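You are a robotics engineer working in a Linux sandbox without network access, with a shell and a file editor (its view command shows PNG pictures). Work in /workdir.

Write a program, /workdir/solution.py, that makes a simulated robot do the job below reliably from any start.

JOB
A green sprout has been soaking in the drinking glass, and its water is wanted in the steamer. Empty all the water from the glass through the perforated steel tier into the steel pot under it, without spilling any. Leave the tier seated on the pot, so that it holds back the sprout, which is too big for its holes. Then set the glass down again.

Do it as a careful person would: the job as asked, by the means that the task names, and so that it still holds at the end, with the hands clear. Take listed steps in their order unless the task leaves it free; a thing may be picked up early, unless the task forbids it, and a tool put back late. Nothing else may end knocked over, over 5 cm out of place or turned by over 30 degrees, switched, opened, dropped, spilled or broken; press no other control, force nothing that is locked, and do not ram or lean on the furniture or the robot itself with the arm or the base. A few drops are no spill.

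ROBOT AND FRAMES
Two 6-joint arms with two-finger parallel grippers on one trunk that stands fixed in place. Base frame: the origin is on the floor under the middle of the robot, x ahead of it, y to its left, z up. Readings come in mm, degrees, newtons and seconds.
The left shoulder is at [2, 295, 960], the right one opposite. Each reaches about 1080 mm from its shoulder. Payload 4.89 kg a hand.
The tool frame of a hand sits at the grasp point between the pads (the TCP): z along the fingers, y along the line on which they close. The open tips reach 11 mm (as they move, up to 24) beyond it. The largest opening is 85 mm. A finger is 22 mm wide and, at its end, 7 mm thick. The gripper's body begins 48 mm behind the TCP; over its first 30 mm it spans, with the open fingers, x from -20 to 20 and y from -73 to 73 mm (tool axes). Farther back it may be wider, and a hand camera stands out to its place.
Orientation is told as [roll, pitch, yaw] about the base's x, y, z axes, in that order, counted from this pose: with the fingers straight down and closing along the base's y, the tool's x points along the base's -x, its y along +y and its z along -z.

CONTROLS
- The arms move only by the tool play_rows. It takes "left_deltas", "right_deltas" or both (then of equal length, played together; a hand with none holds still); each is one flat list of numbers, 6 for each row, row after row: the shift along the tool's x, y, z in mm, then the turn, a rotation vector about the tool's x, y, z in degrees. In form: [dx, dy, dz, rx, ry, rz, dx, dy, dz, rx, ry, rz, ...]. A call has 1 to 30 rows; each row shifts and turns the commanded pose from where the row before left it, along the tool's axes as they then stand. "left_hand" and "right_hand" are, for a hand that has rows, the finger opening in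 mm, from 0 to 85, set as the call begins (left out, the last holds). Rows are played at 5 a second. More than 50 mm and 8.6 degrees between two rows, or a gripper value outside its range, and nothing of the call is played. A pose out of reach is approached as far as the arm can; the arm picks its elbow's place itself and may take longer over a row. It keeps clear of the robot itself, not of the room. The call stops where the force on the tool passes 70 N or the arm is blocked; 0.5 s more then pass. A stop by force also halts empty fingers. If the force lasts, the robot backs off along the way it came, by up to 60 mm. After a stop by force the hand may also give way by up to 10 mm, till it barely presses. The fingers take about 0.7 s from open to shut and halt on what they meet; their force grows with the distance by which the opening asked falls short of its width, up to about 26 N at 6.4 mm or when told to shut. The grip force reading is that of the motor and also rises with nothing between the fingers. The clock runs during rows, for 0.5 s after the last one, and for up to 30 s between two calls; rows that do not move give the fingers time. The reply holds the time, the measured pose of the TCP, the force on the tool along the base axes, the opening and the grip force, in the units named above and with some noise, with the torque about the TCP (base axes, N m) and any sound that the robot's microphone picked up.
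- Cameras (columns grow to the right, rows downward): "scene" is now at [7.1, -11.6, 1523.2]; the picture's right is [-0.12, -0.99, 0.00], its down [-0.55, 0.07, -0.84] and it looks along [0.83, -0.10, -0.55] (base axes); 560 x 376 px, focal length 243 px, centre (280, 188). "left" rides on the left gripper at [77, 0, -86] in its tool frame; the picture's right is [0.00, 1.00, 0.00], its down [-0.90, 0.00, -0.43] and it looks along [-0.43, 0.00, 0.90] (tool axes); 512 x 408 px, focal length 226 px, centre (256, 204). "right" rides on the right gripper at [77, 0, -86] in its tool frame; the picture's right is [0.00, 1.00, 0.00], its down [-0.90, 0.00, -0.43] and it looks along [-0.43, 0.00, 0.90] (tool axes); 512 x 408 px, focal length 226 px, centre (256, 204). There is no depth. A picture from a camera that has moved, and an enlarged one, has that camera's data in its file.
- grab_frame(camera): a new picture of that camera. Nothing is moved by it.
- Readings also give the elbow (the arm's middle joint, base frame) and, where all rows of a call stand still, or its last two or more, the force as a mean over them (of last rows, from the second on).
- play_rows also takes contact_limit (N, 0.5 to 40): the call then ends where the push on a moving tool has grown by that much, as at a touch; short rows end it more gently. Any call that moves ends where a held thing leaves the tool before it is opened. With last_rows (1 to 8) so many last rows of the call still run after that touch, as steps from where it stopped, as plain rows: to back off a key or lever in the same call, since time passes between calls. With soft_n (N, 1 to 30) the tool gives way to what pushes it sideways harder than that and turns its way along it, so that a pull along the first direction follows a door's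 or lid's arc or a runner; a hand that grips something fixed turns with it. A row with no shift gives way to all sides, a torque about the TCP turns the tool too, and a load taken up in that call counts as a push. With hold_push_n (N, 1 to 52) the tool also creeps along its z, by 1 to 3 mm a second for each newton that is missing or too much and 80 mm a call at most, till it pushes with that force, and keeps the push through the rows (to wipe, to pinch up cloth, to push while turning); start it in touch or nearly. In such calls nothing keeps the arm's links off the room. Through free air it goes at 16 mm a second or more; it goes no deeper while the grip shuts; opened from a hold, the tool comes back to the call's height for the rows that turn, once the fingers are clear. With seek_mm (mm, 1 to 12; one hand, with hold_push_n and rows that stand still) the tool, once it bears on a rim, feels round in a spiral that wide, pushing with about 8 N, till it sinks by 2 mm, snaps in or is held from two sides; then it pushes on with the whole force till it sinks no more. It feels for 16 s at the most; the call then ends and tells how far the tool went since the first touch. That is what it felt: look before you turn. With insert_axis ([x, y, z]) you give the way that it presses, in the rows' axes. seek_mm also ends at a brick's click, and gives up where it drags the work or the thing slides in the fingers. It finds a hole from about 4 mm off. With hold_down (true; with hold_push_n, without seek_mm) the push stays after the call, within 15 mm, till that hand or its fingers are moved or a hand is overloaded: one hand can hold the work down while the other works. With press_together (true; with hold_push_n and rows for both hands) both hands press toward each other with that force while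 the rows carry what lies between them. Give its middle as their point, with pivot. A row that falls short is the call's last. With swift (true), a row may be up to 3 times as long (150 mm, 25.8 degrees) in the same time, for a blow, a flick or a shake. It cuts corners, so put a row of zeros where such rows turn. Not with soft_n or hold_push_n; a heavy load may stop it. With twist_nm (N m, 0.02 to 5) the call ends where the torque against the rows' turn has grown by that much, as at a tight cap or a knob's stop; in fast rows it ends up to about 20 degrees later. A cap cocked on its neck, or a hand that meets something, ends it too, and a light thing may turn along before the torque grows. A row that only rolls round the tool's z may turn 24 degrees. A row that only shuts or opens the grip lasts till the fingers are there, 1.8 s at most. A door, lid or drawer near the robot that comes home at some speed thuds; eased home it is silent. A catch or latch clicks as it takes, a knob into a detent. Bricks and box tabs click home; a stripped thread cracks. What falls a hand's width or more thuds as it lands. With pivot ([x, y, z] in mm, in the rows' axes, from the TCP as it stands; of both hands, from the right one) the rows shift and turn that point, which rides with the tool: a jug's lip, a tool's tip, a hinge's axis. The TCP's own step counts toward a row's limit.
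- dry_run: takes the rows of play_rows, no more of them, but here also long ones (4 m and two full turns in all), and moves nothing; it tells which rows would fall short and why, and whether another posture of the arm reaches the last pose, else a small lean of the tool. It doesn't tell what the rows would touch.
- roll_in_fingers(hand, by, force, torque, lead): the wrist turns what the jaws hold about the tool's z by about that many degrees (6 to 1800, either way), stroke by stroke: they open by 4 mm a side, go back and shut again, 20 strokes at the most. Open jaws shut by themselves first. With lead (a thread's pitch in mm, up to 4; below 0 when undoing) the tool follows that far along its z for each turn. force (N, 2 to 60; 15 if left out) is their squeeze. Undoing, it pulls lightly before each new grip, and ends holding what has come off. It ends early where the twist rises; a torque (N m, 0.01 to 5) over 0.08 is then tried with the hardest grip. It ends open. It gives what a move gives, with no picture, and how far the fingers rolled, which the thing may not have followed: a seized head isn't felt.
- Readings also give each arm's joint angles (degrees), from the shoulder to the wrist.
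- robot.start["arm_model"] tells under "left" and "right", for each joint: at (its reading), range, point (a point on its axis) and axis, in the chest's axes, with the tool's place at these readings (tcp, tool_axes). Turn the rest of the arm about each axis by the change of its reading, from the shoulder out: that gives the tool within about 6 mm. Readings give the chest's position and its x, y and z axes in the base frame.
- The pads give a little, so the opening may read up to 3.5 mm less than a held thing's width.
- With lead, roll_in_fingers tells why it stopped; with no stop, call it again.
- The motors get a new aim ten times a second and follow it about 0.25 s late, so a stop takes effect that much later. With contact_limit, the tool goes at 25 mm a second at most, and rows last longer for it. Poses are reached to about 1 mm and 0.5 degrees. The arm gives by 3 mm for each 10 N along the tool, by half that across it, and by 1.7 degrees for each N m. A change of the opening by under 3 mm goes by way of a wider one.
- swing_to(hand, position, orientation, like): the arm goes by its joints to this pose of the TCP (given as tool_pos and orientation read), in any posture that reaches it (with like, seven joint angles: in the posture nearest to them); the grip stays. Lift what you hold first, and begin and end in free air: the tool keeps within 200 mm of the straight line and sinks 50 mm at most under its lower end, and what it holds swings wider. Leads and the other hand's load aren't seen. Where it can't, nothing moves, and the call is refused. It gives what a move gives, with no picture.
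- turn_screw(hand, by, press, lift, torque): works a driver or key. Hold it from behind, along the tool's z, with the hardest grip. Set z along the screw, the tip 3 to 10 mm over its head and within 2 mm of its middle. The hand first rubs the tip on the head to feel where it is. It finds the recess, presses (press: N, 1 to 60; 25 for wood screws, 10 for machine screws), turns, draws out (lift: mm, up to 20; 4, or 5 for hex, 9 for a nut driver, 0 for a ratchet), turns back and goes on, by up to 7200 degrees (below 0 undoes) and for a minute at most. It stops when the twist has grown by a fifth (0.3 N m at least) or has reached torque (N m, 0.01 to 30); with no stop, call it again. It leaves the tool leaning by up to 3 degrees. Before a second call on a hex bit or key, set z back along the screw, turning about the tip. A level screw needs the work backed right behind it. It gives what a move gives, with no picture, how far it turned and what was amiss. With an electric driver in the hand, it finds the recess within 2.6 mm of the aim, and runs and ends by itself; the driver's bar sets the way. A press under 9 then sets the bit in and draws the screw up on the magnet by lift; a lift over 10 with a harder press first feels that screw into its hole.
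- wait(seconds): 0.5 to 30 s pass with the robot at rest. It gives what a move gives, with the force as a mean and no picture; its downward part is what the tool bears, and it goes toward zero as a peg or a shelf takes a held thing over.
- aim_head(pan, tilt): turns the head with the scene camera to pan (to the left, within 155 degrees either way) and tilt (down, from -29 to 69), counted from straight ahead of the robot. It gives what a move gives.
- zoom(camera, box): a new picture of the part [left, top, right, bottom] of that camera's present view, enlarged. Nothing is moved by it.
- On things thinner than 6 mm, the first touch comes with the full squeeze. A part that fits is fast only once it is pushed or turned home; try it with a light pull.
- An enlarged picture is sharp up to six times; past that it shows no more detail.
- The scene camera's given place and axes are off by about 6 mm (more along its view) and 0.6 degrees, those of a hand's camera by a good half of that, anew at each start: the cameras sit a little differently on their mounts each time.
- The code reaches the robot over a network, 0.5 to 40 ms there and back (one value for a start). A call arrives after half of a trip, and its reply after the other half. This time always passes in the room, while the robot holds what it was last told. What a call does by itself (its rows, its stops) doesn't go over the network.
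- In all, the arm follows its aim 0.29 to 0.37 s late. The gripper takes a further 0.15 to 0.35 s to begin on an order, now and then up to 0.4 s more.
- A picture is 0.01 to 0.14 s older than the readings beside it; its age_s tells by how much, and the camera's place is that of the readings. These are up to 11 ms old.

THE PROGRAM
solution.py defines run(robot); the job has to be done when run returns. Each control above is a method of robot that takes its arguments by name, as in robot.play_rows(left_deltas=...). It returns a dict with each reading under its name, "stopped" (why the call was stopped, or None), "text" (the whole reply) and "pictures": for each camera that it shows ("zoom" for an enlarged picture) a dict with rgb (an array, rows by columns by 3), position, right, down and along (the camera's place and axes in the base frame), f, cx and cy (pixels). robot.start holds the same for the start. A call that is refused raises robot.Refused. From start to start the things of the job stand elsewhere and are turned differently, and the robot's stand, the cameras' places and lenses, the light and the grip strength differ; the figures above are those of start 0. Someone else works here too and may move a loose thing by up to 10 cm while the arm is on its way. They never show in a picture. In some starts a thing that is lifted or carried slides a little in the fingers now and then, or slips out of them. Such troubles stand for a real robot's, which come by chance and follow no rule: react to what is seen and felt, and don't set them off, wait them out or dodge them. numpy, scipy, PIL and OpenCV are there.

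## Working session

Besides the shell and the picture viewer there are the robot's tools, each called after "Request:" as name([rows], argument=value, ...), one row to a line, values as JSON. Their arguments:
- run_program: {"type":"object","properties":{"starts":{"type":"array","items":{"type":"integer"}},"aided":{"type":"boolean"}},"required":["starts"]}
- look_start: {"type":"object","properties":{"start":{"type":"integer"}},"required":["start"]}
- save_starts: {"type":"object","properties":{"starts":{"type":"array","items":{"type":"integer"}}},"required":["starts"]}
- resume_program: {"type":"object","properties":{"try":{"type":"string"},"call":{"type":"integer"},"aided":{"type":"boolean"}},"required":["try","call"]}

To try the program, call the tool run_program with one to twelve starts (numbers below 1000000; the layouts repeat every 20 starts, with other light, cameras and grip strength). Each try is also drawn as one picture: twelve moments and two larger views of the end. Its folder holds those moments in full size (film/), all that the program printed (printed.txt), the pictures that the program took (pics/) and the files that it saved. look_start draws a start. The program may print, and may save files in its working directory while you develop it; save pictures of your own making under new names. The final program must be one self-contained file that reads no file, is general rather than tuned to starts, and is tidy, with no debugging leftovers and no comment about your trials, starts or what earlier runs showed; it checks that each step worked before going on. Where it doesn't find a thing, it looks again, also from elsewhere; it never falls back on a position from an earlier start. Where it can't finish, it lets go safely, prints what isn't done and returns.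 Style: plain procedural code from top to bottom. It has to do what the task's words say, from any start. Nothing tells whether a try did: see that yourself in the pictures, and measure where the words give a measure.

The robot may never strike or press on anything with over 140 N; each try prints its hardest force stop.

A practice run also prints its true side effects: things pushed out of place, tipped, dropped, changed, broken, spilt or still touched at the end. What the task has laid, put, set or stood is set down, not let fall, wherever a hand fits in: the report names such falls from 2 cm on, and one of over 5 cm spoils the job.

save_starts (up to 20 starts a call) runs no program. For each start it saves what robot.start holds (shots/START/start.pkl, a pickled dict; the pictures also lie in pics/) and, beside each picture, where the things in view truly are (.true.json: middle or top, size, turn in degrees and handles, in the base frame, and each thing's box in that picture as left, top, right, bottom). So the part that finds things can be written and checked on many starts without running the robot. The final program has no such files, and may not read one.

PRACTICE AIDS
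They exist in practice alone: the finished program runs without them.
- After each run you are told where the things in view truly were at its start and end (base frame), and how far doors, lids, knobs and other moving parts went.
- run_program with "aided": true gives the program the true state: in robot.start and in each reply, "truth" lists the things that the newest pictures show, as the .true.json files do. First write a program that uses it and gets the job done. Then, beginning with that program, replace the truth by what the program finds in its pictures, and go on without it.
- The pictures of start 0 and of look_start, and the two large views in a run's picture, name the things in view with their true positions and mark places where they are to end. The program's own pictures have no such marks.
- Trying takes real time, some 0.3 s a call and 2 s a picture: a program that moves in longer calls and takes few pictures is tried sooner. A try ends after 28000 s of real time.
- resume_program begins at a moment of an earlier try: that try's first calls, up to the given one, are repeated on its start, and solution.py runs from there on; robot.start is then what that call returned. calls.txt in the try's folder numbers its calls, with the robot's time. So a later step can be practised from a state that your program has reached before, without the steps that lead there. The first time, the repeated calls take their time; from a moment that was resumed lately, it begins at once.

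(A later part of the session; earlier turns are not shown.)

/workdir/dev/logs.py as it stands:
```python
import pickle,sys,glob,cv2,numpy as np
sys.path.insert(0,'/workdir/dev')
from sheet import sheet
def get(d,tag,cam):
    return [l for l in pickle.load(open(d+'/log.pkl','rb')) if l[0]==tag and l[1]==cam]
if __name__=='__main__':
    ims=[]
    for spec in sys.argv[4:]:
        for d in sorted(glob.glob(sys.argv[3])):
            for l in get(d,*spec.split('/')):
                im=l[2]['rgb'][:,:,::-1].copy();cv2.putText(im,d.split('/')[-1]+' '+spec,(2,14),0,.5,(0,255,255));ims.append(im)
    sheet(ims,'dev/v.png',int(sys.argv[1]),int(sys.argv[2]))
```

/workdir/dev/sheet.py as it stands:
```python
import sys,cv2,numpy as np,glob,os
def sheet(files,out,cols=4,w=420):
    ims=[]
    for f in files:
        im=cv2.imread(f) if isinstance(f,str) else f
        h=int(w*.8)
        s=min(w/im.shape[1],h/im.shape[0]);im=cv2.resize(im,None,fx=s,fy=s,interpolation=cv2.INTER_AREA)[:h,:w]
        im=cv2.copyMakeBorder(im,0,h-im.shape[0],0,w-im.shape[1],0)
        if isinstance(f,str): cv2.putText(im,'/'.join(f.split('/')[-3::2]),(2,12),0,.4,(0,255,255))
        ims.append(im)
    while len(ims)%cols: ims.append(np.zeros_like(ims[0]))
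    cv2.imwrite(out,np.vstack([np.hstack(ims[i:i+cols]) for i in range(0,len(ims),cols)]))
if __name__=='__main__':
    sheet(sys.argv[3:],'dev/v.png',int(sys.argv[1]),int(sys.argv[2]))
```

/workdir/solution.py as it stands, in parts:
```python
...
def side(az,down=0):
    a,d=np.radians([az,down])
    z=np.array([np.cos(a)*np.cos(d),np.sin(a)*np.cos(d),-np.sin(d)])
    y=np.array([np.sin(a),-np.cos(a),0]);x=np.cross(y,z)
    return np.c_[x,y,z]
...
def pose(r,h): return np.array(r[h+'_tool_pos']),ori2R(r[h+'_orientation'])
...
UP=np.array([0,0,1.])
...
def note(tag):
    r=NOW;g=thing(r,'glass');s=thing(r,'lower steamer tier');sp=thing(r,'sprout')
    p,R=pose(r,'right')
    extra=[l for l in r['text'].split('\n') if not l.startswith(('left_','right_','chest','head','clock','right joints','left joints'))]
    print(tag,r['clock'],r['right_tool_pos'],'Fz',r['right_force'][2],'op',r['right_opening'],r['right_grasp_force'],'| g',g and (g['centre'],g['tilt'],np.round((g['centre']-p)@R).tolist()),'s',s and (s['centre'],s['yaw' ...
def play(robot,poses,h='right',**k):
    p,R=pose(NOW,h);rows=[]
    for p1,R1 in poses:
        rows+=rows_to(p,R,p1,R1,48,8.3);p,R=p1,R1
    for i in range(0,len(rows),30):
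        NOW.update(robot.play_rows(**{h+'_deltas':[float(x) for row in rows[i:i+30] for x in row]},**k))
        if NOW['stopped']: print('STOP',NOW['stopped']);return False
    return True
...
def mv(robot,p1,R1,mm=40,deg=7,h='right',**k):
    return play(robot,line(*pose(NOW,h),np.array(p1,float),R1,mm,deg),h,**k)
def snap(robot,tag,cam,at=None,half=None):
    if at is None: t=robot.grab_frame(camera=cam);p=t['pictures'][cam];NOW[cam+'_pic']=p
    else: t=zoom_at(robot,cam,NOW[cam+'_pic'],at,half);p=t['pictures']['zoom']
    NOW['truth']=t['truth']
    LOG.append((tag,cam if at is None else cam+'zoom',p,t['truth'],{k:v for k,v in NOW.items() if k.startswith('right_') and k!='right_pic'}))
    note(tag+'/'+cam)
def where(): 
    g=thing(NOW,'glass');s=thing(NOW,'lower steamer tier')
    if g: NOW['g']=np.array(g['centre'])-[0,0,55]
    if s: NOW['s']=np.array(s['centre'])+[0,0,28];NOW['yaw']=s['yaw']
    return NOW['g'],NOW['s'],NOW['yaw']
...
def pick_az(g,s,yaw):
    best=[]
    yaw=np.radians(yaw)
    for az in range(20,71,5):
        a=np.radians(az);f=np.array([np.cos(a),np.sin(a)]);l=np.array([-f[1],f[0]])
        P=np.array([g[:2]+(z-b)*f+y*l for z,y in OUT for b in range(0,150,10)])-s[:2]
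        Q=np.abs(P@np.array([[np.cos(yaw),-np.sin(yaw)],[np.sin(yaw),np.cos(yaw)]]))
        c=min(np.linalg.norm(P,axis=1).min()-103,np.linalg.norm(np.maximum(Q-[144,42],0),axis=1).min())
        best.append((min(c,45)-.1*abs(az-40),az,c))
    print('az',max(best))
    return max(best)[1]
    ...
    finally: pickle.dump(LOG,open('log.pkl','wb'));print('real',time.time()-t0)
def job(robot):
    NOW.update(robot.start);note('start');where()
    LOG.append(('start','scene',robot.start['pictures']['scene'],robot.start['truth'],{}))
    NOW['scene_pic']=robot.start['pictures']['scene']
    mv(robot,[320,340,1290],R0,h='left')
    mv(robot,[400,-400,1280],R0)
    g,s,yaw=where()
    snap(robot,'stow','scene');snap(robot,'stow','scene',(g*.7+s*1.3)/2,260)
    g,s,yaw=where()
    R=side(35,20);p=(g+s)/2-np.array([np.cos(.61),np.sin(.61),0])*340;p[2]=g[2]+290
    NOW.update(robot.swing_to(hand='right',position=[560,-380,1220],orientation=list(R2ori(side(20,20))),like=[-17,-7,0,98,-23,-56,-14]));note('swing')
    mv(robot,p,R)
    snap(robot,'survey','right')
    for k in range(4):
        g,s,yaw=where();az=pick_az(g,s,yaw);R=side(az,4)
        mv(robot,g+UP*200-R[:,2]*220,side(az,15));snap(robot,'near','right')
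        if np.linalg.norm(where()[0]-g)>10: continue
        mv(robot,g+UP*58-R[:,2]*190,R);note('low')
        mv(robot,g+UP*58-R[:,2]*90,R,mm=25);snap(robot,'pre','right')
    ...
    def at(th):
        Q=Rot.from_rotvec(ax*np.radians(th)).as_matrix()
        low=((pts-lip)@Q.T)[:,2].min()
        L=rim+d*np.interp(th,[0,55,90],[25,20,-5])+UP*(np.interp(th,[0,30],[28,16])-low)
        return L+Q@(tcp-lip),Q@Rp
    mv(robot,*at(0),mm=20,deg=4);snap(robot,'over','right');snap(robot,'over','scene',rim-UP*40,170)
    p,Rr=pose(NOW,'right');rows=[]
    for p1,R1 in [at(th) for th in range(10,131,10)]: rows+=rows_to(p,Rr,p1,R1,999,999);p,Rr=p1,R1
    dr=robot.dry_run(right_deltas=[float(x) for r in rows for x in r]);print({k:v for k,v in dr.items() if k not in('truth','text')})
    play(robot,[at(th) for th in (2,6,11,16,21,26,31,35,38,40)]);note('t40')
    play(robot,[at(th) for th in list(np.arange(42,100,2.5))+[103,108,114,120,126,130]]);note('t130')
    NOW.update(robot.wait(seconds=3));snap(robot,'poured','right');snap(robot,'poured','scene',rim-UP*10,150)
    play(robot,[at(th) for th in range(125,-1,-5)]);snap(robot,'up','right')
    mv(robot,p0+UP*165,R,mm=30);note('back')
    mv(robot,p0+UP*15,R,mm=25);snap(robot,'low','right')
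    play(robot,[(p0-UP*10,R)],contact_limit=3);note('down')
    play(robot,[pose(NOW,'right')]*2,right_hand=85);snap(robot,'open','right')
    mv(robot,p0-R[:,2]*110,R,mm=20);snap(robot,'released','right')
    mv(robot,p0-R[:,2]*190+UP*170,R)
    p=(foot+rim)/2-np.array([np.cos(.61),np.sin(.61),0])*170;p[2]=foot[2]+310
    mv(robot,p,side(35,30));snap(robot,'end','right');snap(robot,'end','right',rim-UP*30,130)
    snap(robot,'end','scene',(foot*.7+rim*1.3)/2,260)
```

View /workdir/dev/v.png

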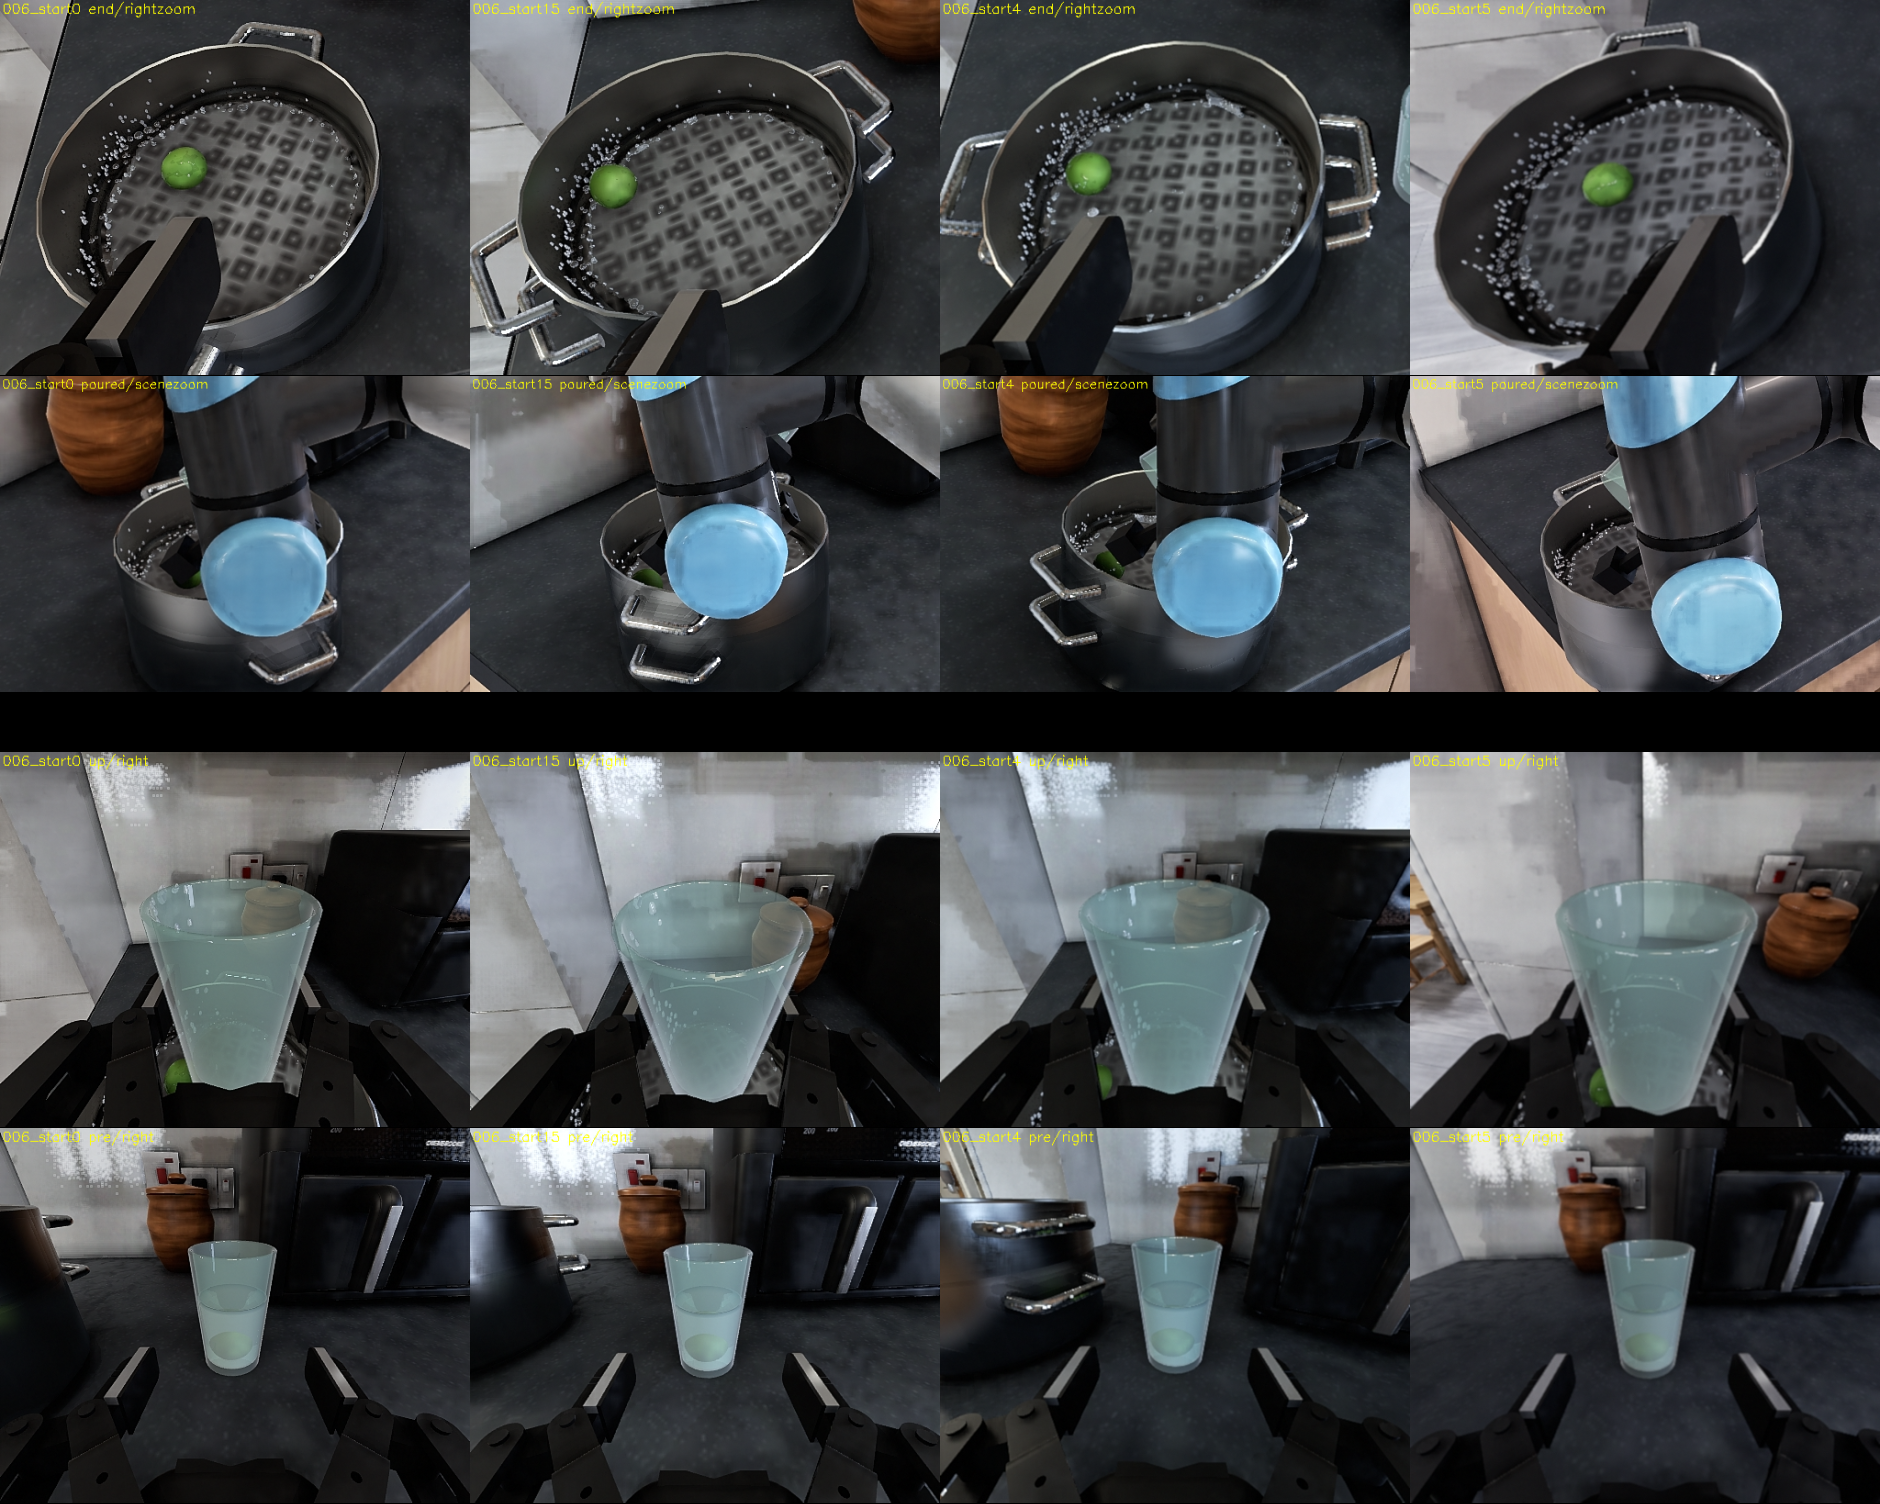

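```bash
cd /workdir; python3 - <<'E'
s=open('solution.py').read()
s=s.replace("    print(tag,r['clock']","    print(tag,r['clock']").replace("extra or '')","extra or '',file=open('notes.txt','a'))")
s=s.replace("print('az',max(best))","pass").replace(";print({k:v for k,v in dr.items() if k not in('truth','text')})",";print(dr['text'][:200])")
s=s.replace("print('STOP',NOW['stopped'])","print('STOP',NOW['stopped'][:70])")
s=s.replace("NOW.update(robot.start);note('start');where()","""NOW.update(robot.start);note('start');where()
    V={762:0,657:1,703:2,701:3,757:0,785:1,641:2,705:3,711:0,689:1,741:2,654:3}.get(int(NOW['s'][0]),0)
    o55,o90,rate=[(0,-25,2.5),(-10,-30,2.0),(0,-20,1.5),(-15,-35,2.5)][V];print('variant',V)""")
s=s.replace("[25,20,-5]","[o55,o55,o90]").replace("np.arange(42,100,2.5)","np.arange(42,100.1,rate)")
s=s.replace(";snap(robot,'poured','scene',rim-UP*10,150)","")
s=s.replace("np.array([np.cos(.61),np.sin(.61),0])*170;p[2]=foot[2]+310","np.array([np.cos(.61),np.sin(.61),0])*170;p[2]=foot[2]+310;p[:2]=rim[:2]-[130,110]")
s=s.replace("mv(robot,p,side(35,30))","mv(robot,p,side(35,20))")
open('solution.py','w').write(s)
E
```

```text
(no output)
```

Request:
run_program(starts=[1,2,3,6,7,8,11,12,14,16,17,18], aided=true)

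```text
start 1: the program ran to its end; ended at 66 s after 44 calls; force stops 0; side effects: none; picture: runs/007_start1/film.png
truly, at the start (base frame, mm): glass middle [905.0, -113.0, 965.0], turned -135.0 degrees; steamer pot middle [762.0, 115.0, 955.0], turned -8.0 degrees; lower steamer tier middle [762.0, 115.0, 1019.0], turned -8.0 degrees
truly, at the end (base frame, mm): glass middle [906.0, -112.0, 965.0], turned -136.0 degrees; steamer pot middle [762.0, 115.0, 955.0], turned -8.0 degrees; lower steamer tier middle [762.0, 115.0, 1019.0], turned -8.0 degrees; sprout middle [748.0, 189.0, 1010.0], turned 158.0 degrees
truly, parts that move: left fryer dial turns from 0 (shut) to 210 (open) degrees: 0 at the start, 0 to 0 on the way, 0 at the end; left fryer drawer slides from 0 (shut) to 210 (open) mm: 0 at the start, 0 to 0 on the way, 0 at the end; pan drawer slides from 0 (shut) to 390 (open) mm: 0 at the start, 0 to 0 on the way, 0 at the end; baking drawer slides from 0 (shut) to 390 (open) mm: 0 at the start, 0 to 0 on the way, 0 at the end; right fryer drawer slides from 0 (shut) to 210 (open) mm: 0 at the start, 0 to 0 on the way, 0 at the end; right fryer dial turns from 0 (shut) to 210 (open) degrees: 0 at the start, 0 to 0 on the way, 0 at the end; twin fryer wall switch turns from -9 (shut) to 9 (open) degrees: 9 at the start, 9 to 9 on the way, 9 at the end; red cooker switch turns from -9 (shut) to 9 (open) degrees: 9 at the start, 9 to 9 on the way, 9 at the end
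variant 0
every row is in reach
STOP stopped in row 1 (right hand): the force on the tool changed by as muc
real 669.565838098526

start 2: the program ran to its end; ended at 72 s after 45 calls; force stops 0; side effects: glass juice tipped; spilled 119 ml or g; spilled 119 ml, and the words allow no drop; something was spilt; picture: runs/007_start2/film.png
truly, at the start (base frame, mm): glass middle [940.0, -148.0, 965.0], turned -135.0 degrees; steamer pot middle [657.0, 46.0, 955.0], turned 143.0 degrees; lower steamer tier middle [657.0, 46.0, 1019.0], turned 143.0 degrees
truly, at the end (base frame, mm): glass middle [982.0, -52.0, 941.0], turned -179.0 degrees; steamer pot middle [657.0, 46.0, 955.0], turned 143.0 degrees; lower steamer tier middle [657.0, 46.0, 1019.0], turned 143.0 degrees
truly, parts that move: left fryer dial turns from 0 (shut) to 210 (open) degrees: 0 at the start, 0 to 0 on the way, 0 at the end; left fryer drawer slides from 0 (shut) to 210 (open) mm: 0 at the start, 0 to 0 on the way, 0 at the end; pan drawer slides from 0 (shut) to 390 (open) mm: 0 at the start, 0 to 0 on the way, 0 at the end; baking drawer slides from 0 (shut) to 390 (open) mm: 0 at the start, 0 to 0 on the way, 0 at the end; right fryer drawer slides from 0 (shut) to 210 (open) mm: 0 at the start, 0 to 0 on the way, 0 at the end; right fryer dial turns from 0 (shut) to 210 (open) degrees: 0 at the start, 0 to 0 on the way, 0 at the end; twin fryer wall switch turns from -9 (shut) to 9 (open) degrees: 9 at the start, 9 to 9 on the way, 9 at the end; red cooker switch turns from -9 (shut) to 9 (open) degrees: 9 at the start, 9 to 9 on the way, 9 at the end
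variant 1
STOP stopped in row 11 (right hand): the held thing left the tool; the comm
every row is in reach
real 493.89459896087646

start 3: the program ran to its end; ended at 71 s after 45 calls; force stops 0; side effects: none; picture: runs/007_start3/film.png
truly, at the start (base frame, mm): glass middle [940.0, -148.0, 965.0], turned -135.0 degrees; steamer pot middle [703.0, 62.0, 955.0], turned 72.0 degrees; lower steamer tier middle [703.0, 62.0, 1019.0], turned 72.0 degrees
truly, at the end (base frame, mm): glass middle [943.0, -145.0, 965.0], turned -140.0 degrees; steamer pot middle [703.0, 62.0, 955.0], turned 72.0 degrees; lower steamer tier middle [703.0, 62.0, 1019.0], turned 72.0 degrees; sprout middle [684.0, 93.0, 1009.0], turned -165.0 degrees
truly, parts that move: left fryer dial turns from 0 (shut) to 210 (open) degrees: 0 at the start, 0 to 0 on the way, 0 at the end; left fryer drawer slides from 0 (shut) to 210 (open) mm: 0 at the start, 0 to 0 on the way, 0 at the end; pan drawer slides from 0 (shut) to 390 (open) mm: 0 at the start, 0 to 0 on the way, 0 at the end; baking drawer slides from 0 (shut) to 390 (open) mm: 0 at the start, 0 to 0 on the way, 0 at the end; right fryer drawer slides from 0 (shut) to 210 (open) mm: 0 at the start, 0 to 0 on the way, 0 at the end; right fryer dial turns from 0 (shut) to 210 (open) degrees: 0 at the start, 0 to 0 on the way, 0 at the end; twin fryer wall switch turns from -9 (shut) to 9 (open) degrees: 9 at the start, 9 to 9 on the way, 9 at the end; red cooker switch turns from -9 (shut) to 9 (open) degrees: 9 at the start, 9 to 9 on the way, 9 at the end
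variant 2
every row is in reach
STOP stopped in row 1 (right hand): the force on the tool changed by as muc
real 707.5767252445221

start 6: the program ran to its end; ended at 65 s after 44 calls; force stops 0; side effects: none; picture: runs/007_start6/film.png
truly, at the start (base frame, mm): glass middle [905.0, -113.0, 965.0], turned -135.0 degrees; steamer pot middle [701.0, 81.0, 955.0], turned -127.0 degrees; lower steamer tier middle [701.0, 81.0, 1019.0], turned -127.0 degrees
truly, at the end (base frame, mm): glass middle [905.0, -114.0, 965.0], turned -136.0 degrees; steamer pot middle [701.0, 81.0, 955.0], turned -127.0 degrees; lower steamer tier middle [701.0, 81.0, 1019.0], turned -127.0 degrees; sprout middle [671.0, 125.0, 1009.0], turned -172.0 degrees
truly, parts that move: left fryer dial turns from 0 (shut) to 210 (open) degrees: 0 at the start, 0 to 0 on the way, 0 at the end; left fryer drawer slides from 0 (shut) to 210 (open) mm: 0 at the start, 0 to 0 on the way, 0 at the end; pan drawer slides from 0 (shut) to 390 (open) mm: 0 at the start, 0 to 0 on the way, 0 at the end; baking drawer slides from 0 (shut) to 390 (open) mm: 0 at the start, 0 to 0 on the way, 0 at the end; right fryer drawer slides from 0 (shut) to 210 (open) mm: 0 at the start, 0 to 0 on the way, 0 at the end; right fryer dial turns from 0 (shut) to 210 (open) degrees: 0 at the start, 0 to 0 on the way, 0 at the end; twin fryer wall switch turns from -9 (shut) to 9 (open) degrees: 9 at the start, 9 to 9 on the way, 9 at the end; red cooker switch turns from -9 (shut) to 9 (open) degrees: 9 at the start, 9 to 9 on the way, 9 at the end
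variant 3
every row is in reach
STOP stopped in row 1 (right hand): the force on the tool changed by as muc
real 663.3542087078094

start 7: the program ran to its end; ended at 65 s after 44 calls; force stops 0; side effects: none; picture: runs/007_start7/film.png
truly, at the start (base frame, mm): glass middle [905.0, -42.0, 965.0], turned -135.0 degrees; steamer pot middle [757.0, 102.0, 955.0], turned 59.0 degrees; lower steamer tier middle [757.0, 102.0, 1019.0], turned 59.0 degrees
truly, at the end (base frame, mm): glass middle [905.0, -42.0, 965.0], turned -135.0 degrees; steamer pot middle [757.0, 102.0, 955.0], turned 59.0 degrees; lower steamer tier middle [757.0, 102.0, 1019.0], turned 59.0 degrees; sprout middle [729.0, 167.0, 1009.0], turned -136.0 degrees; left fryer dial middle [1063.0, -64.0, 1138.0], turned to 0.0 degrees (shut 0.0, open 210.0)
truly, parts that move: left fryer dial turns from 0 (shut) to 210 (open) degrees: 0 at the start, 0 to 0 on the way, 0 at the end; left fryer drawer slides from 0 (shut) to 210 (open) mm: 0 at the start, 0 to 0 on the way, 0 at the end; pan drawer slides from 0 (shut) to 390 (open) mm: 0 at the start, 0 to 0 on the way, 0 at the end; baking drawer slides from 0 (shut) to 390 (open) mm: 0 at the start, 0 to 0 on the way, 0 at the end; right fryer drawer slides from 0 (shut) to 210 (open) mm: 0 at the start, 0 to 0 on the way, 0 at the end; twin fryer wall switch turns from -9 (shut) to 9 (open) degrees: 9 at the start, 9 to 9 on the way, 9 at the end; red cooker switch turns from -9 (shut) to 9 (open) degrees: 9 at the start, 9 to 9 on the way, 9 at the end
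variant 0
every row is in reach
STOP stopped in row 1 (right hand): the force on the tool changed by as muc
real 654.0659770965576

start 8: the program ran to its end; ended at 65 s after 45 calls; force stops 0; side effects: none; picture: runs/007_start8/film.png
truly, at the start (base frame, mm): glass middle [940.0, -78.0, 965.0], turned -135.0 degrees; steamer pot middle [785.0, 81.0, 955.0], turned -146.0 degrees; lower steamer tier middle [785.0, 81.0, 1019.0], turned -146.0 degrees
truly, at the end (base frame, mm): glass middle [940.0, -78.0, 965.0], turned -135.0 degrees; steamer pot middle [785.0, 81.0, 955.0], turned -146.0 degrees; lower steamer tier middle [785.0, 81.0, 1019.0], turned -146.0 degrees; sprout middle [753.0, 134.0, 1008.0], turned -89.0 degrees
truly, parts that move: left fryer dial turns from 0 (shut) to 210 (open) degrees: 0 at the start, 0 to 0 on the way, 0 at the end; left fryer drawer slides from 0 (shut) to 210 (open) mm: 0 at the start, 0 to 0 on the way, 0 at the end; pan drawer slides from 0 (shut) to 390 (open) mm: 0 at the start, 0 to 0 on the way, 0 at the end; baking drawer slides from 0 (shut) to 390 (open) mm: 0 at the start, 0 to 0 on the way, 0 at the end; right fryer drawer slides from 0 (shut) to 210 (open) mm: 0 at the start, 0 to 0 on the way, 0 at the end; right fryer dial turns from 0 (shut) to 210 (open) degrees: 0 at the start, 0 to 0 on the way, 0 at the end; twin fryer wall switch turns from -9 (shut) to 9 (open) degrees: 9 at the start, 9 to 9 on the way, 9 at the end; red cooker switch turns from -9 (shut) to 9 (open) degrees: 9 at the start, 9 to 9 on the way, 9 at the end
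variant 1
every row is in reach
STOP stopped in row 1 (right hand): the force on the tool changed by as muc
real 645.8816404342651

start 11: the program ran to its end; ended at 73 s after 45 calls; force stops 0; side effects: none; picture: runs/007_start11/film.png
truly, at the start (base frame, mm): glass middle [905.0, -184.0, 965.0], turned -135.0 degrees; steamer pot middle [641.0, 74.0, 955.0], turned -141.0 degrees; lower steamer tier middle [641.0, 74.0, 1019.0], turned -141.0 degrees
truly, at the end (base frame, mm): glass middle [905.0, -182.0, 965.0], turned -140.0 degrees; steamer pot middle [641.0, 74.0, 955.0], turned -141.0 degrees; lower steamer tier middle [641.0, 74.0, 1019.0], turned -141.0 degrees; sprout middle [609.0, 140.0, 1008.0], turned 150.0 degrees
truly, parts that move: left fryer dial turns from 0 (shut) to 210 (open) degrees: 0 at the start, 0 to 0 on the way, 0 at the end; left fryer drawer slides from 0 (shut) to 210 (open) mm: 0 at the start, 0 to 0 on the way, 0 at the end; pan drawer slides from 0 (shut) to 390 (open) mm: 0 at the start, 0 to 0 on the way, 0 at the end; baking drawer slides from 0 (shut) to 390 (open) mm: 0 at the start, 0 to 0 on the way, 0 at the end; right fryer drawer slides from 0 (shut) to 210 (open) mm: 0 at the start, 0 to 0 on the way, 0 at the end; right fryer dial turns from 0 (shut) to 210 (open) degrees: 0 at the start, 0 to 0 on the way, 0 at the end; twin fryer wall switch turns from -9 (shut) to 9 (open) degrees: 9 at the start, 9 to 9 on the way, 9 at the end; red cooker switch turns from -9 (shut) to 9 (open) degrees: 9 at the start, 9 to 9 on the way, 9 at the end
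variant 2
every row is in reach
STOP stopped in row 1 (right hand): the force on the tool changed by as muc
real 751.8655850887299

start 12: the program ran to its end; ended at 68 s after 44 calls; force stops 0; side effects: none; picture: runs/007_start12/film.png
truly, at the start (base frame, mm): glass middle [905.0, -184.0, 965.0], turned -135.0 degrees; steamer pot middle [705.0, 21.0, 955.0], turned 104.0 degrees; lower steamer tier middle [705.0, 21.0, 1019.0], turned 104.0 degrees
truly, at the end (base frame, mm): glass middle [907.0, -182.0, 965.0], turned -140.0 degrees; steamer pot middle [705.0, 21.0, 955.0], turned 104.0 degrees; lower steamer tier middle [705.0, 21.0, 1019.0], turned 104.0 degrees; sprout middle [674.0, 82.0, 1010.0], turned -162.0 degrees
truly, parts that move: left fryer dial turns from 0 (shut) to 210 (open) degrees: 0 at the start, 0 to 0 on the way, 0 at the end; left fryer drawer slides from 0 (shut) to 210 (open) mm: 0 at the start, 0 to 0 on the way, 0 at the end; pan drawer slides from 0 (shut) to 390 (open) mm: 0 at the start, 0 to 0 on the way, 0 at the end; baking drawer slides from 0 (shut) to 390 (open) mm: 0 at the start, 0 to 0 on the way, 0 at the end; right fryer drawer slides from 0 (shut) to 210 (open) mm: 0 at the start, 0 to 0 on the way, 0 at the end; right fryer dial turns from 0 (shut) to 210 (open) degrees: 0 at the start, 0 to 0 on the way, 0 at the end; twin fryer wall switch turns from -9 (shut) to 9 (open) degrees: 9 at the start, 9 to 9 on the way, 9 at the end; red cooker switch turns from -9 (shut) to 9 (open) degrees: 9 at the start, 9 to 9 on the way, 9 at the end
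variant 3
every row is in reach
STOP stopped in row 1 (right hand): the force on the tool changed by as muc
real 703.3263640403748

start 14: the program ran to its end; ended at 64 s after 44 calls; force stops 0; side effects: none; picture: runs/007_start14/film.png
truly, at the start (base frame, mm): glass middle [870.0, -78.0, 965.0], turned -135.0 degrees; steamer pot middle [711.0, 105.0, 955.0], turned 35.0 degrees; lower steamer tier middle [711.0, 105.0, 1019.0], turned 35.0 degrees
truly, at the end (base frame, mm): glass middle [870.0, -78.0, 965.0], turned -137.0 degrees; steamer pot middle [711.0, 105.0, 955.0], turned 35.0 degrees; lower steamer tier middle [711.0, 105.0, 1019.0], turned 35.0 degrees; sprout middle [690.0, 162.0, 1009.0], turned 166.0 degrees
truly, parts that move: left fryer dial turns from 0 (shut) to 210 (open) degrees: 0 at the start, 0 to 0 on the way, 0 at the end; left fryer drawer slides from 0 (shut) to 210 (open) mm: 0 at the start, 0 to 0 on the way, 0 at the end; pan drawer slides from 0 (shut) to 390 (open) mm: 0 at the start, 0 to 0 on the way, 0 at the end; baking drawer slides from 0 (shut) to 390 (open) mm: 0 at the start, 0 to 0 on the way, 0 at the end; right fryer drawer slides from 0 (shut) to 210 (open) mm: 0 at the start, 0 to 0 on the way, 0 at the end; right fryer dial turns from 0 (shut) to 210 (open) degrees: 0 at the start, 0 to 0 on the way, 0 at the end; twin fryer wall switch turns from -9 (shut) to 9 (open) degrees: 9 at the start, 9 to 9 on the way, 9 at the end; red cooker switch turns from -9 (shut) to 9 (open) degrees: 9 at the start, 9 to 9 on the way, 9 at the end
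variant 0
every row is in reach
STOP stopped in row 1 (right hand): the force on the tool changed by as muc
real 630.2305040359497

start 16: the program ran to its end; ended at 68 s after 45 calls; force stops 0; side effects: none; picture: runs/007_start16/film.png
truly, at the start (base frame, mm): glass middle [905.0, -113.0, 965.0], turned -135.0 degrees; steamer pot middle [689.0, 60.0, 955.0], turned -148.0 degrees; lower steamer tier middle [689.0, 60.0, 1019.0], turned -148.0 degrees
truly, at the end (base frame, mm): glass middle [906.0, -112.0, 965.0], turned -135.0 degrees; steamer pot middle [689.0, 60.0, 955.0], turned -148.0 degrees; lower steamer tier middle [689.0, 60.0, 1019.0], turned -148.0 degrees; sprout middle [657.0, 100.0, 1009.0], turned -143.0 degrees
truly, parts that move: left fryer dial turns from 0 (shut) to 210 (open) degrees: 0 at the start, 0 to 0 on the way, 0 at the end; left fryer drawer slides from 0 (shut) to 210 (open) mm: 0 at the start, 0 to 0 on the way, 0 at the end; pan drawer slides from 0 (shut) to 390 (open) mm: 0 at the start, 0 to 0 on the way, 0 at the end; baking drawer slides from 0 (shut) to 390 (open) mm: 0 at the start, 0 to 0 on the way, 0 at the end; right fryer drawer slides from 0 (shut) to 210 (open) mm: 0 at the start, 0 to 0 on the way, 0 at the end; right fryer dial turns from 0 (shut) to 210 (open) degrees: 0 at the start, 0 to 0 on the way, 0 at the end; twin fryer wall switch turns from -9 (shut) to 9 (open) degrees: 9 at the start, 9 to 9 on the way, 9 at the end; red cooker switch turns from -9 (shut) to 9 (open) degrees: 9 at the start, 9 to 9 on the way, 9 at the end
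variant 1
every row is in reach
STOP stopped in row 1 (right hand): the force on the tool changed by as muc
real 690.3463332653046

start 17: the program ran to its end; ended at 68 s after 45 calls; force stops 0; side effects: none; picture: runs/007_start17/film.png
truly, at the start (base frame, mm): glass middle [870.0, -78.0, 965.0], turned -135.0 degrees; steamer pot middle [741.0, 118.0, 955.0], turned -160.0 degrees; lower steamer tier middle [741.0, 118.0, 1019.0], turned -160.0 degrees
truly, at the end (base frame, mm): glass middle [871.0, -79.0, 965.0], turned -136.0 degrees; steamer pot middle [741.0, 118.0, 955.0], turned -160.0 degrees; lower steamer tier middle [741.0, 118.0, 1019.0], turned -160.0 degrees; sprout middle [711.0, 167.0, 1009.0], turned -133.0 degrees; left fryer dial middle [1028.0, -99.0, 1138.0], turned to 0.0 degrees (shut 0.0, open 210.0)
truly, parts that move: left fryer dial turns from 0 (shut) to 210 (open) degrees: 0 at the start, 0 to 0 on the way, 0 at the end; left fryer drawer slides from 0 (shut) to 210 (open) mm: 0 at the start, 0 to 0 on the way, 0 at the end; pan drawer slides from 0 (shut) to 390 (open) mm: 0 at the start, 0 to 0 on the way, 0 at the end; baking drawer slides from 0 (shut) to 390 (open) mm: 0 at the start, 0 to 0 on the way, 0 at the end; right fryer drawer slides from 0 (shut) to 210 (open) mm: 0 at the start, 0 to 0 on the way, 0 at the end; right fryer dial turns from 0 (shut) to 210 (open) degrees: 0 at the start, 0 to 0 on the way, 0 at the end; twin fryer wall switch turns from -9 (shut) to 9 (open) degrees: 9 at the start, 9 to 9 on the way, 9 at the end; red cooker switch turns from -9 (shut) to 9 (open) degrees: 9 at the start, 9 to 9 on the way, 9 at the end
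variant 2
every row is in reach
STOP stopped in row 1 (right hand): the force on the tool changed by as muc
real 694.002432346344

start 18: the program ran to its end; ended at 67 s after 44 calls; force stops 0; side effects: none; picture: runs/007_start18/film.png
truly, at the start (base frame, mm): glass middle [940.0, -78.0, 965.0], turned -135.0 degrees; steamer pot middle [654.0, 131.0, 955.0], turned -41.0 degrees; lower steamer tier middle [654.0, 131.0, 1019.0], turned -41.0 degrees
truly, at the end (base frame, mm): glass middle [942.0, -78.0, 965.0], turned -136.0 degrees; steamer pot middle [654.0, 131.0, 955.0], turned -41.0 degrees; lower steamer tier middle [654.0, 131.0, 1019.0], turned -41.0 degrees; sprout middle [613.0, 168.0, 1009.0], turned -175.0 degrees
truly, parts that move: left fryer dial turns from 0 (shut) to 210 (open) degrees: 0 at the start, 0 to 0 on the way, 0 at the end; left fryer drawer slides from 0 (shut) to 210 (open) mm: 0 at the start, 0 to 0 on the way, 0 at the end; pan drawer slides from 0 (shut) to 390 (open) mm: 0 at the start, 0 to 0 on the way, 0 at the end; baking drawer slides from 0 (shut) to 390 (open) mm: 0 at the start, 0 to 0 on the way, 0 at the end; right fryer drawer slides from 0 (shut) to 210 (open) mm: 0 at the start, 0 to 0 on the way, 0 at the end; right fryer dial turns from 0 (shut) to 210 (open) degrees: 0 at the start, 0 to 0 on the way, 0 at the end; twin fryer wall switch turns from -9 (shut) to 9 (open) degrees: 9 at the start, 9 to 9 on the way, 9 at the end; red cooker switch turns from -9 (shut) to 9 (open) degrees: 9 at the start, 9 to 9 on the way, 9 at the end
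variant 3
every row is in reach
STOP stopped in row 1 (right hand): the force on the tool changed by as muc
real 674.0395424365997
```

```bash
cd /workdir; sed -n 9,17p runs/007_start2/notes.txt | cut -c1-330; for i in 3 11 12; do echo $i; sed -n 10,24p runs/007_start$i/notes.txt | grep -v scene| sed 's/ s (.*//' | cut -c1-130; done; python3 dev/logs.py 4 380 'runs/007_start2' shut/right lift/right high/right high/scenezoom
```

```text
at/right 19.8 [940.0, -148.3, 968.9] Fz 0.7 op 85.1 0.1 | g ([940.0, -148.0, 965.0], 0, [-4.0, -0.0, 0.0]) s ([657.0, 46.0, 1019.0], 143.0)  
shut/right 22.0 [939.9, -148.6, 969.1] Fz 0.1 op 62.8 30.8 | g ([940.0, -148.0, 965.0], 0, [-4.0, -0.0, 1.0]) s ([657.0, 46.0, 1019.0], 143.0)  
lift/right 23.5 [940.0, -149.3, 988.6] Fz -3.1 op 62.8 30.4 | g ([941.0, -149.0, 984.0], 0, [-5.0, 0.0, 1.0]) s ([657.0, 46.0, 1019.0], 143.0)  
high/right 27.0 [940.3, -148.2, 1134.8] Fz 0.7 op 0.0 23.4 | g ([981.0, -52.0, 941.0], 87, [-187.0, -48.0, 106.0]) s ([657.0, 46.0, 1019.0], 143.0) [1023.0, 88.0, 926.0] ['heard: thud', 'stopped in row 11 (right hand): the held thing left the tool; the commanded pose is now the measured one']
high/scene 27.0 [940.3, -148.2, 1134.8] Fz 0.7 op 0.0 23.4 | g ([982.0, -52.0, 941.0], 87, [-187.0, -47.0, 107.0]) s ([657.0, 46.0, 1019.0], 143.0) [1021.0, 91.0, 926.0] ['heard: thud', 'stopped in row 11 (right hand): the held thing left the tool; the commanded pose is now the measured one']
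over/right 32.4 [674.6, 5.2, 1134.5] Fz 0.0 op 0.0 23.6 | g ([982.0, -52.0, 941.0], 86, [-181.0, 252.0, 198.0]) s ([657.0, 46.0, 1019.0], 143.0) [1025.0, 100.0, 925.0] 
over/scene 32.4 [674.6, 5.2, 1134.5] Fz 0.0 op 0.0 23.6 | g ([982.0, -52.0, 941.0], 86, [-181.0, 252.0, 198.0]) s ([657.0, 46.0, 1019.0], 143.0) [1025.0, 100.0, 925.0] 
t40 35.1 [683.8, -19.3, 1127.0] Fz -0.2 op 0.0 23.6 | g ([982.0, -52.0, 941.0], 86, [-218.0, 84.0, 264.0]) s ([657.0, 46.0, 1019.0], 143.0) [1025.0, 100.0, 925.0] 
t130 43.7 [673.5, 3.5, 1123.6] Fz -0.2 op 0.0 23.3 | g ([982.0, -52.0, 941.0], 86, [10.0, -145.0, 332.0]) s ([657.0, 46.0, 1019.0], 143.0) [1025.0, 100.0, 925.0] 
3
shut/right 21.3 [940.0, -149.2, 967.2] Fz 0.8 op 62.3 39.1 | g ([941.0, -149.0, 965.0], 0, [-2.0, 1.0, 1.0])
lift/right 22.8 [939.6, -149.1, 987.4] Fz -2.4 op 62.3 39.5 | g ([941.0, -149.0, 985.0], 1, [-2.0, 1.0, 1.0])
high/right 25.6 [941.1, -149.0, 1132.5] Fz -3.5 op 62.3 39.9 | g ([942.0, -149.0, 1130.0], 0, [-2.0, 1.0, 1.0])
over/right 30.7 [715.1, 29.3, 1131.9] Fz -2.9 op 60.5 32.5 | g ([714.0, 29.0, 1135.0], 4, [3.0, -1.0, -1.0])
t40 33.5 [725.0, 5.5, 1124.6] Fz -3.3 op 60.5 32.2 | g ([723.0, 7.0, 1127.0], 39, [3.0, -1.0, -1.0])
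t130 43.8 [714.9, 26.5, 1124.1] Fz -2.3 op 60.0 38.8 | g ([712.0, 30.0, 1121.0], 127, [5.0, -0.0, -2.0])
poured/right 47.3 [714.9, 26.6, 1124.2] Fz -1.5 op 60.0 38.8 | g ([713.0, 30.0, 1121.0], 127, [5.0, -0.0, -1.0])
up/right 53.1 [715.6, 28.9, 1131.9] Fz -2.7 op 60.0 38.7 | g ([715.0, 28.0, 1137.0], 5, [5.0, 0.0, -1.0])
back 56.8 [940.5, -148.3, 1132.2] Fz -1.7 op 60.0 39.2 | g ([940.0, -149.0, 1138.0], 5, [6.0, 0.0, -1.0])
low/right 59.5 [940.1, -148.9, 982.3] Fz -1.4 op 60.0 38.5 | g ([939.0, -149.0, 987.0], 5, [5.0, -1.0, -1.0])
down 61.4 [940.1, -149.7, 961.7] Fz -0.9 op 60.0 38.8 | g ([939.0, -150.0, 967.0], 5, [5.0, -0.0, -1.0])
open/right 62.8 [940.1, -149.6, 962.1] Fz -0.4 op 85.2 0.0 | g ([943.0, -145.0, 965.0], 0, [3.0, -2.0, 5.0])
released/right 65.3 [855.3, -220.4, 974.2] Fz 0.6 op 85.2 0.0 | g ([943.0, -145.0, 965.0], 0, [-1.0, -1.0, 116.0])
11
shut/right 21.9 [904.0, -184.1, 967.8] Fz 0.2 op 62.7 25.5 | g ([905.0, -183.0, 965.0], 0, [-3.0, -0.0, 2.0])
lift/right 23.3 [903.5, -183.8, 987.7] Fz -3.6 op 62.7 25.6 | g ([905.0, -183.0, 985.0], 1, [-3.0, 0.0, 2.0])
high/right 26.2 [904.4, -184.4, 1133.3] Fz -2.5 op 62.7 26.0 | g ([905.0, -184.0, 1131.0], 1, [-2.0, 0.0, 1.0])
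over/right 32.2 [654.9, 41.2, 1133.9] Fz -3.3 op 61.2 22.6 | g ([656.0, 42.0, 1131.0], 1, [-3.0, 0.0, 2.0])
t40 34.9 [666.6, 18.5, 1124.7] Fz -3.9 op 61.2 22.6 | g ([668.0, 17.0, 1122.0], 40, [-3.0, -0.0, 1.0])
t130 45.2 [655.1, 41.0, 1123.9] Fz -2.6 op 61.2 22.8 | g ([657.0, 39.0, 1126.0], 131, [-3.0, 0.0, 1.0])
poured/right 48.8 [655.0, 40.9, 1123.9] Fz -1.5 op 61.2 22.1 | g ([657.0, 39.0, 1126.0], 131, [-3.0, 0.0, 1.0])
up/right 54.7 [655.7, 40.3, 1132.7] Fz -1.8 op 61.2 21.9 | g ([656.0, 42.0, 1131.0], 2, [-2.0, -1.0, 2.0])
back 58.8 [904.3, -183.3, 1132.3] Fz -2.6 op 61.2 21.3 | g ([905.0, -182.0, 1130.0], 2, [-2.0, -1.0, 2.0])
low/right 61.2 [904.5, -184.2, 983.0] Fz -2.5 op 61.2 21.4 | g ([906.0, -183.0, 981.0], 2, [-2.0, 0.0, 2.0])
down 62.8 [903.9, -183.7, 967.6] Fz -0.1 op 61.2 21.7 | g ([905.0, -183.0, 966.0], 1, [-2.0, 0.0, 1.0])
open/right 64.3 [903.8, -183.7, 967.6] Fz 0.0 op 85.4 0.0 | g ([905.0, -182.0, 965.0], 0, [-2.0, -1.0, 2.0])
released/right 66.8 [819.6, -254.8, 976.3] Fz 0.1 op 85.4 0.0 | g ([905.0, -182.0, 965.0], 0, [-4.0, -0.0, 113.0])
12
shut/right 21.9 [904.9, -184.5, 968.8] Fz -0.8 op 62.8 36.7 | g ([906.0, -184.0, 965.0], 0, [-4.0, 0.0, 1.0])
lift/right 23.4 [904.1, -185.4, 987.8] Fz -3.9 op 61.4 31.9 | g ([905.0, -185.0, 984.0], 0, [-4.0, 0.0, 1.0])
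high/right 26.3 [906.9, -183.9, 1134.0] Fz -3.1 op 61.2 30.7 | g ([907.0, -184.0, 1132.0], 2, [-2.0, 0.0, 0.0])
over/right 30.9 [721.0, -26.2, 1133.9] Fz -4.6 op 61.2 31.0 | g ([721.0, -26.0, 1132.0], 3, [-2.0, -0.0, 0.0])
t40 33.7 [728.0, -49.1, 1125.5] Fz -2.9 op 61.2 30.4 | g ([729.0, -50.0, 1124.0], 39, [-2.0, 0.0, 1.0])
t130 40.4 [720.4, -28.2, 1124.6] Fz -1.6 op 61.2 30.2 | g ([721.0, -30.0, 1126.0], 129, [-2.0, -0.0, 0.0])
poured/right 43.9 [720.4, -28.3, 1124.7] Fz -2.1 op 61.2 30.9 | g ([721.0, -30.0, 1126.0], 129, [-2.0, -0.0, 0.0])
up/right 49.8 [721.3, -26.5, 1134.1] Fz -1.7 op 60.8 29.8 | g ([722.0, -26.0, 1135.0], 4, [1.0, 0.0, 1.0])
back 53.1 [904.9, -184.5, 1132.9] Fz -2.7 op 60.8 29.7 | g ([905.0, -184.0, 1134.0], 4, [1.0, -0.0, 0.0])
low/right 56.3 [906.0, -183.6, 984.8] Fz -2.9 op 59.8 34.4 | g ([906.0, -184.0, 990.0], 5, [5.0, 0.0, -1.0])
down 58.3 [904.6, -184.1, 961.7] Fz 0.6 op 59.8 34.9 | g ([904.0, -184.0, 967.0], 4, [5.0, -0.0, -1.0])
open/right 60.0 [904.6, -184.2, 961.7] Fz 0.3 op 84.9 0.1 | g ([907.0, -182.0, 965.0], 0, [4.0, -0.0, 3.0])
released/right 62.5 [820.4, -255.5, 976.2] Fz -0.9 op 84.9 0.0 | g ([907.0, -182.0, 965.0], 0, [-3.0, -1.0, 114.0])
```

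View /workdir/dev/v.png

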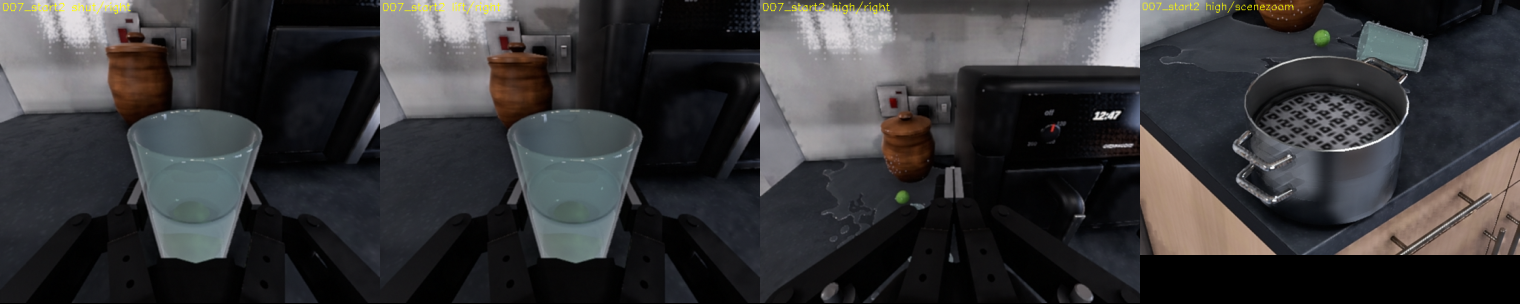

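```bash
cd /workdir; cp solution.py dev/aided2.py; sed -n 8,20p runs/007_start2/calls.txt | tr '\n' ';'; python3 - <<'E'
s=open('dev/aided2.py').read()
s=s[:s.index('def job(robot):')]+'''def job(robot):
    NOW.update(robot.start);NOW['truth']=robot.grab_frame(camera='right')['truth']
    g,s,yaw=where();R=side(40,4)
    mv(robot,g+UP*62+R[:,2]*10,R,mm=15)
    play(robot,[pose(NOW,'right')]*2,right_hand=58);snap(robot,'shut','right')
    p0,_=pose(NOW,'right')
    mv(robot,p0+UP*20,R,mm=8);snap(robot,'lift','right')
    mv(robot,p0+UP*165,R,mm=20);snap(robot,'high','right')
    mv(robot,[675,5,1135],R,mm=20);snap(robot,'over','right')
    print(open('notes.txt').read())
'''
open('solution.py','w').write(s)
E
python3 dev/logs.py 4 470 'runs/007*' end/rightzoom; grep -H variant runs/007*/printed.txt | sed 's/.*start//;s/\/printed.txt//' | tr '\n' ' '
```

```text
8 13.3 s play_rows;9 13.3 s grab_frame;10 15.2 s play_rows;11 17.1 s play_rows;12 17.1 s grab_frame;13 19.8 s play_rows;14 19.9 s grab_frame;15 22.0 s play_rows;16 22.0 s grab_frame;17 23.5 s play_rows;18 23.6 s grab_frame;19 27.0 s play_rows;20 27.0 s grab_frame;1:variant 0 11:variant 2 12:variant 3 14:variant 0 16:variant 1 17:variant 2 18:variant 3 2:variant 1 3:variant 2 6:variant 3 7:variant 0 8:variant 1 
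```

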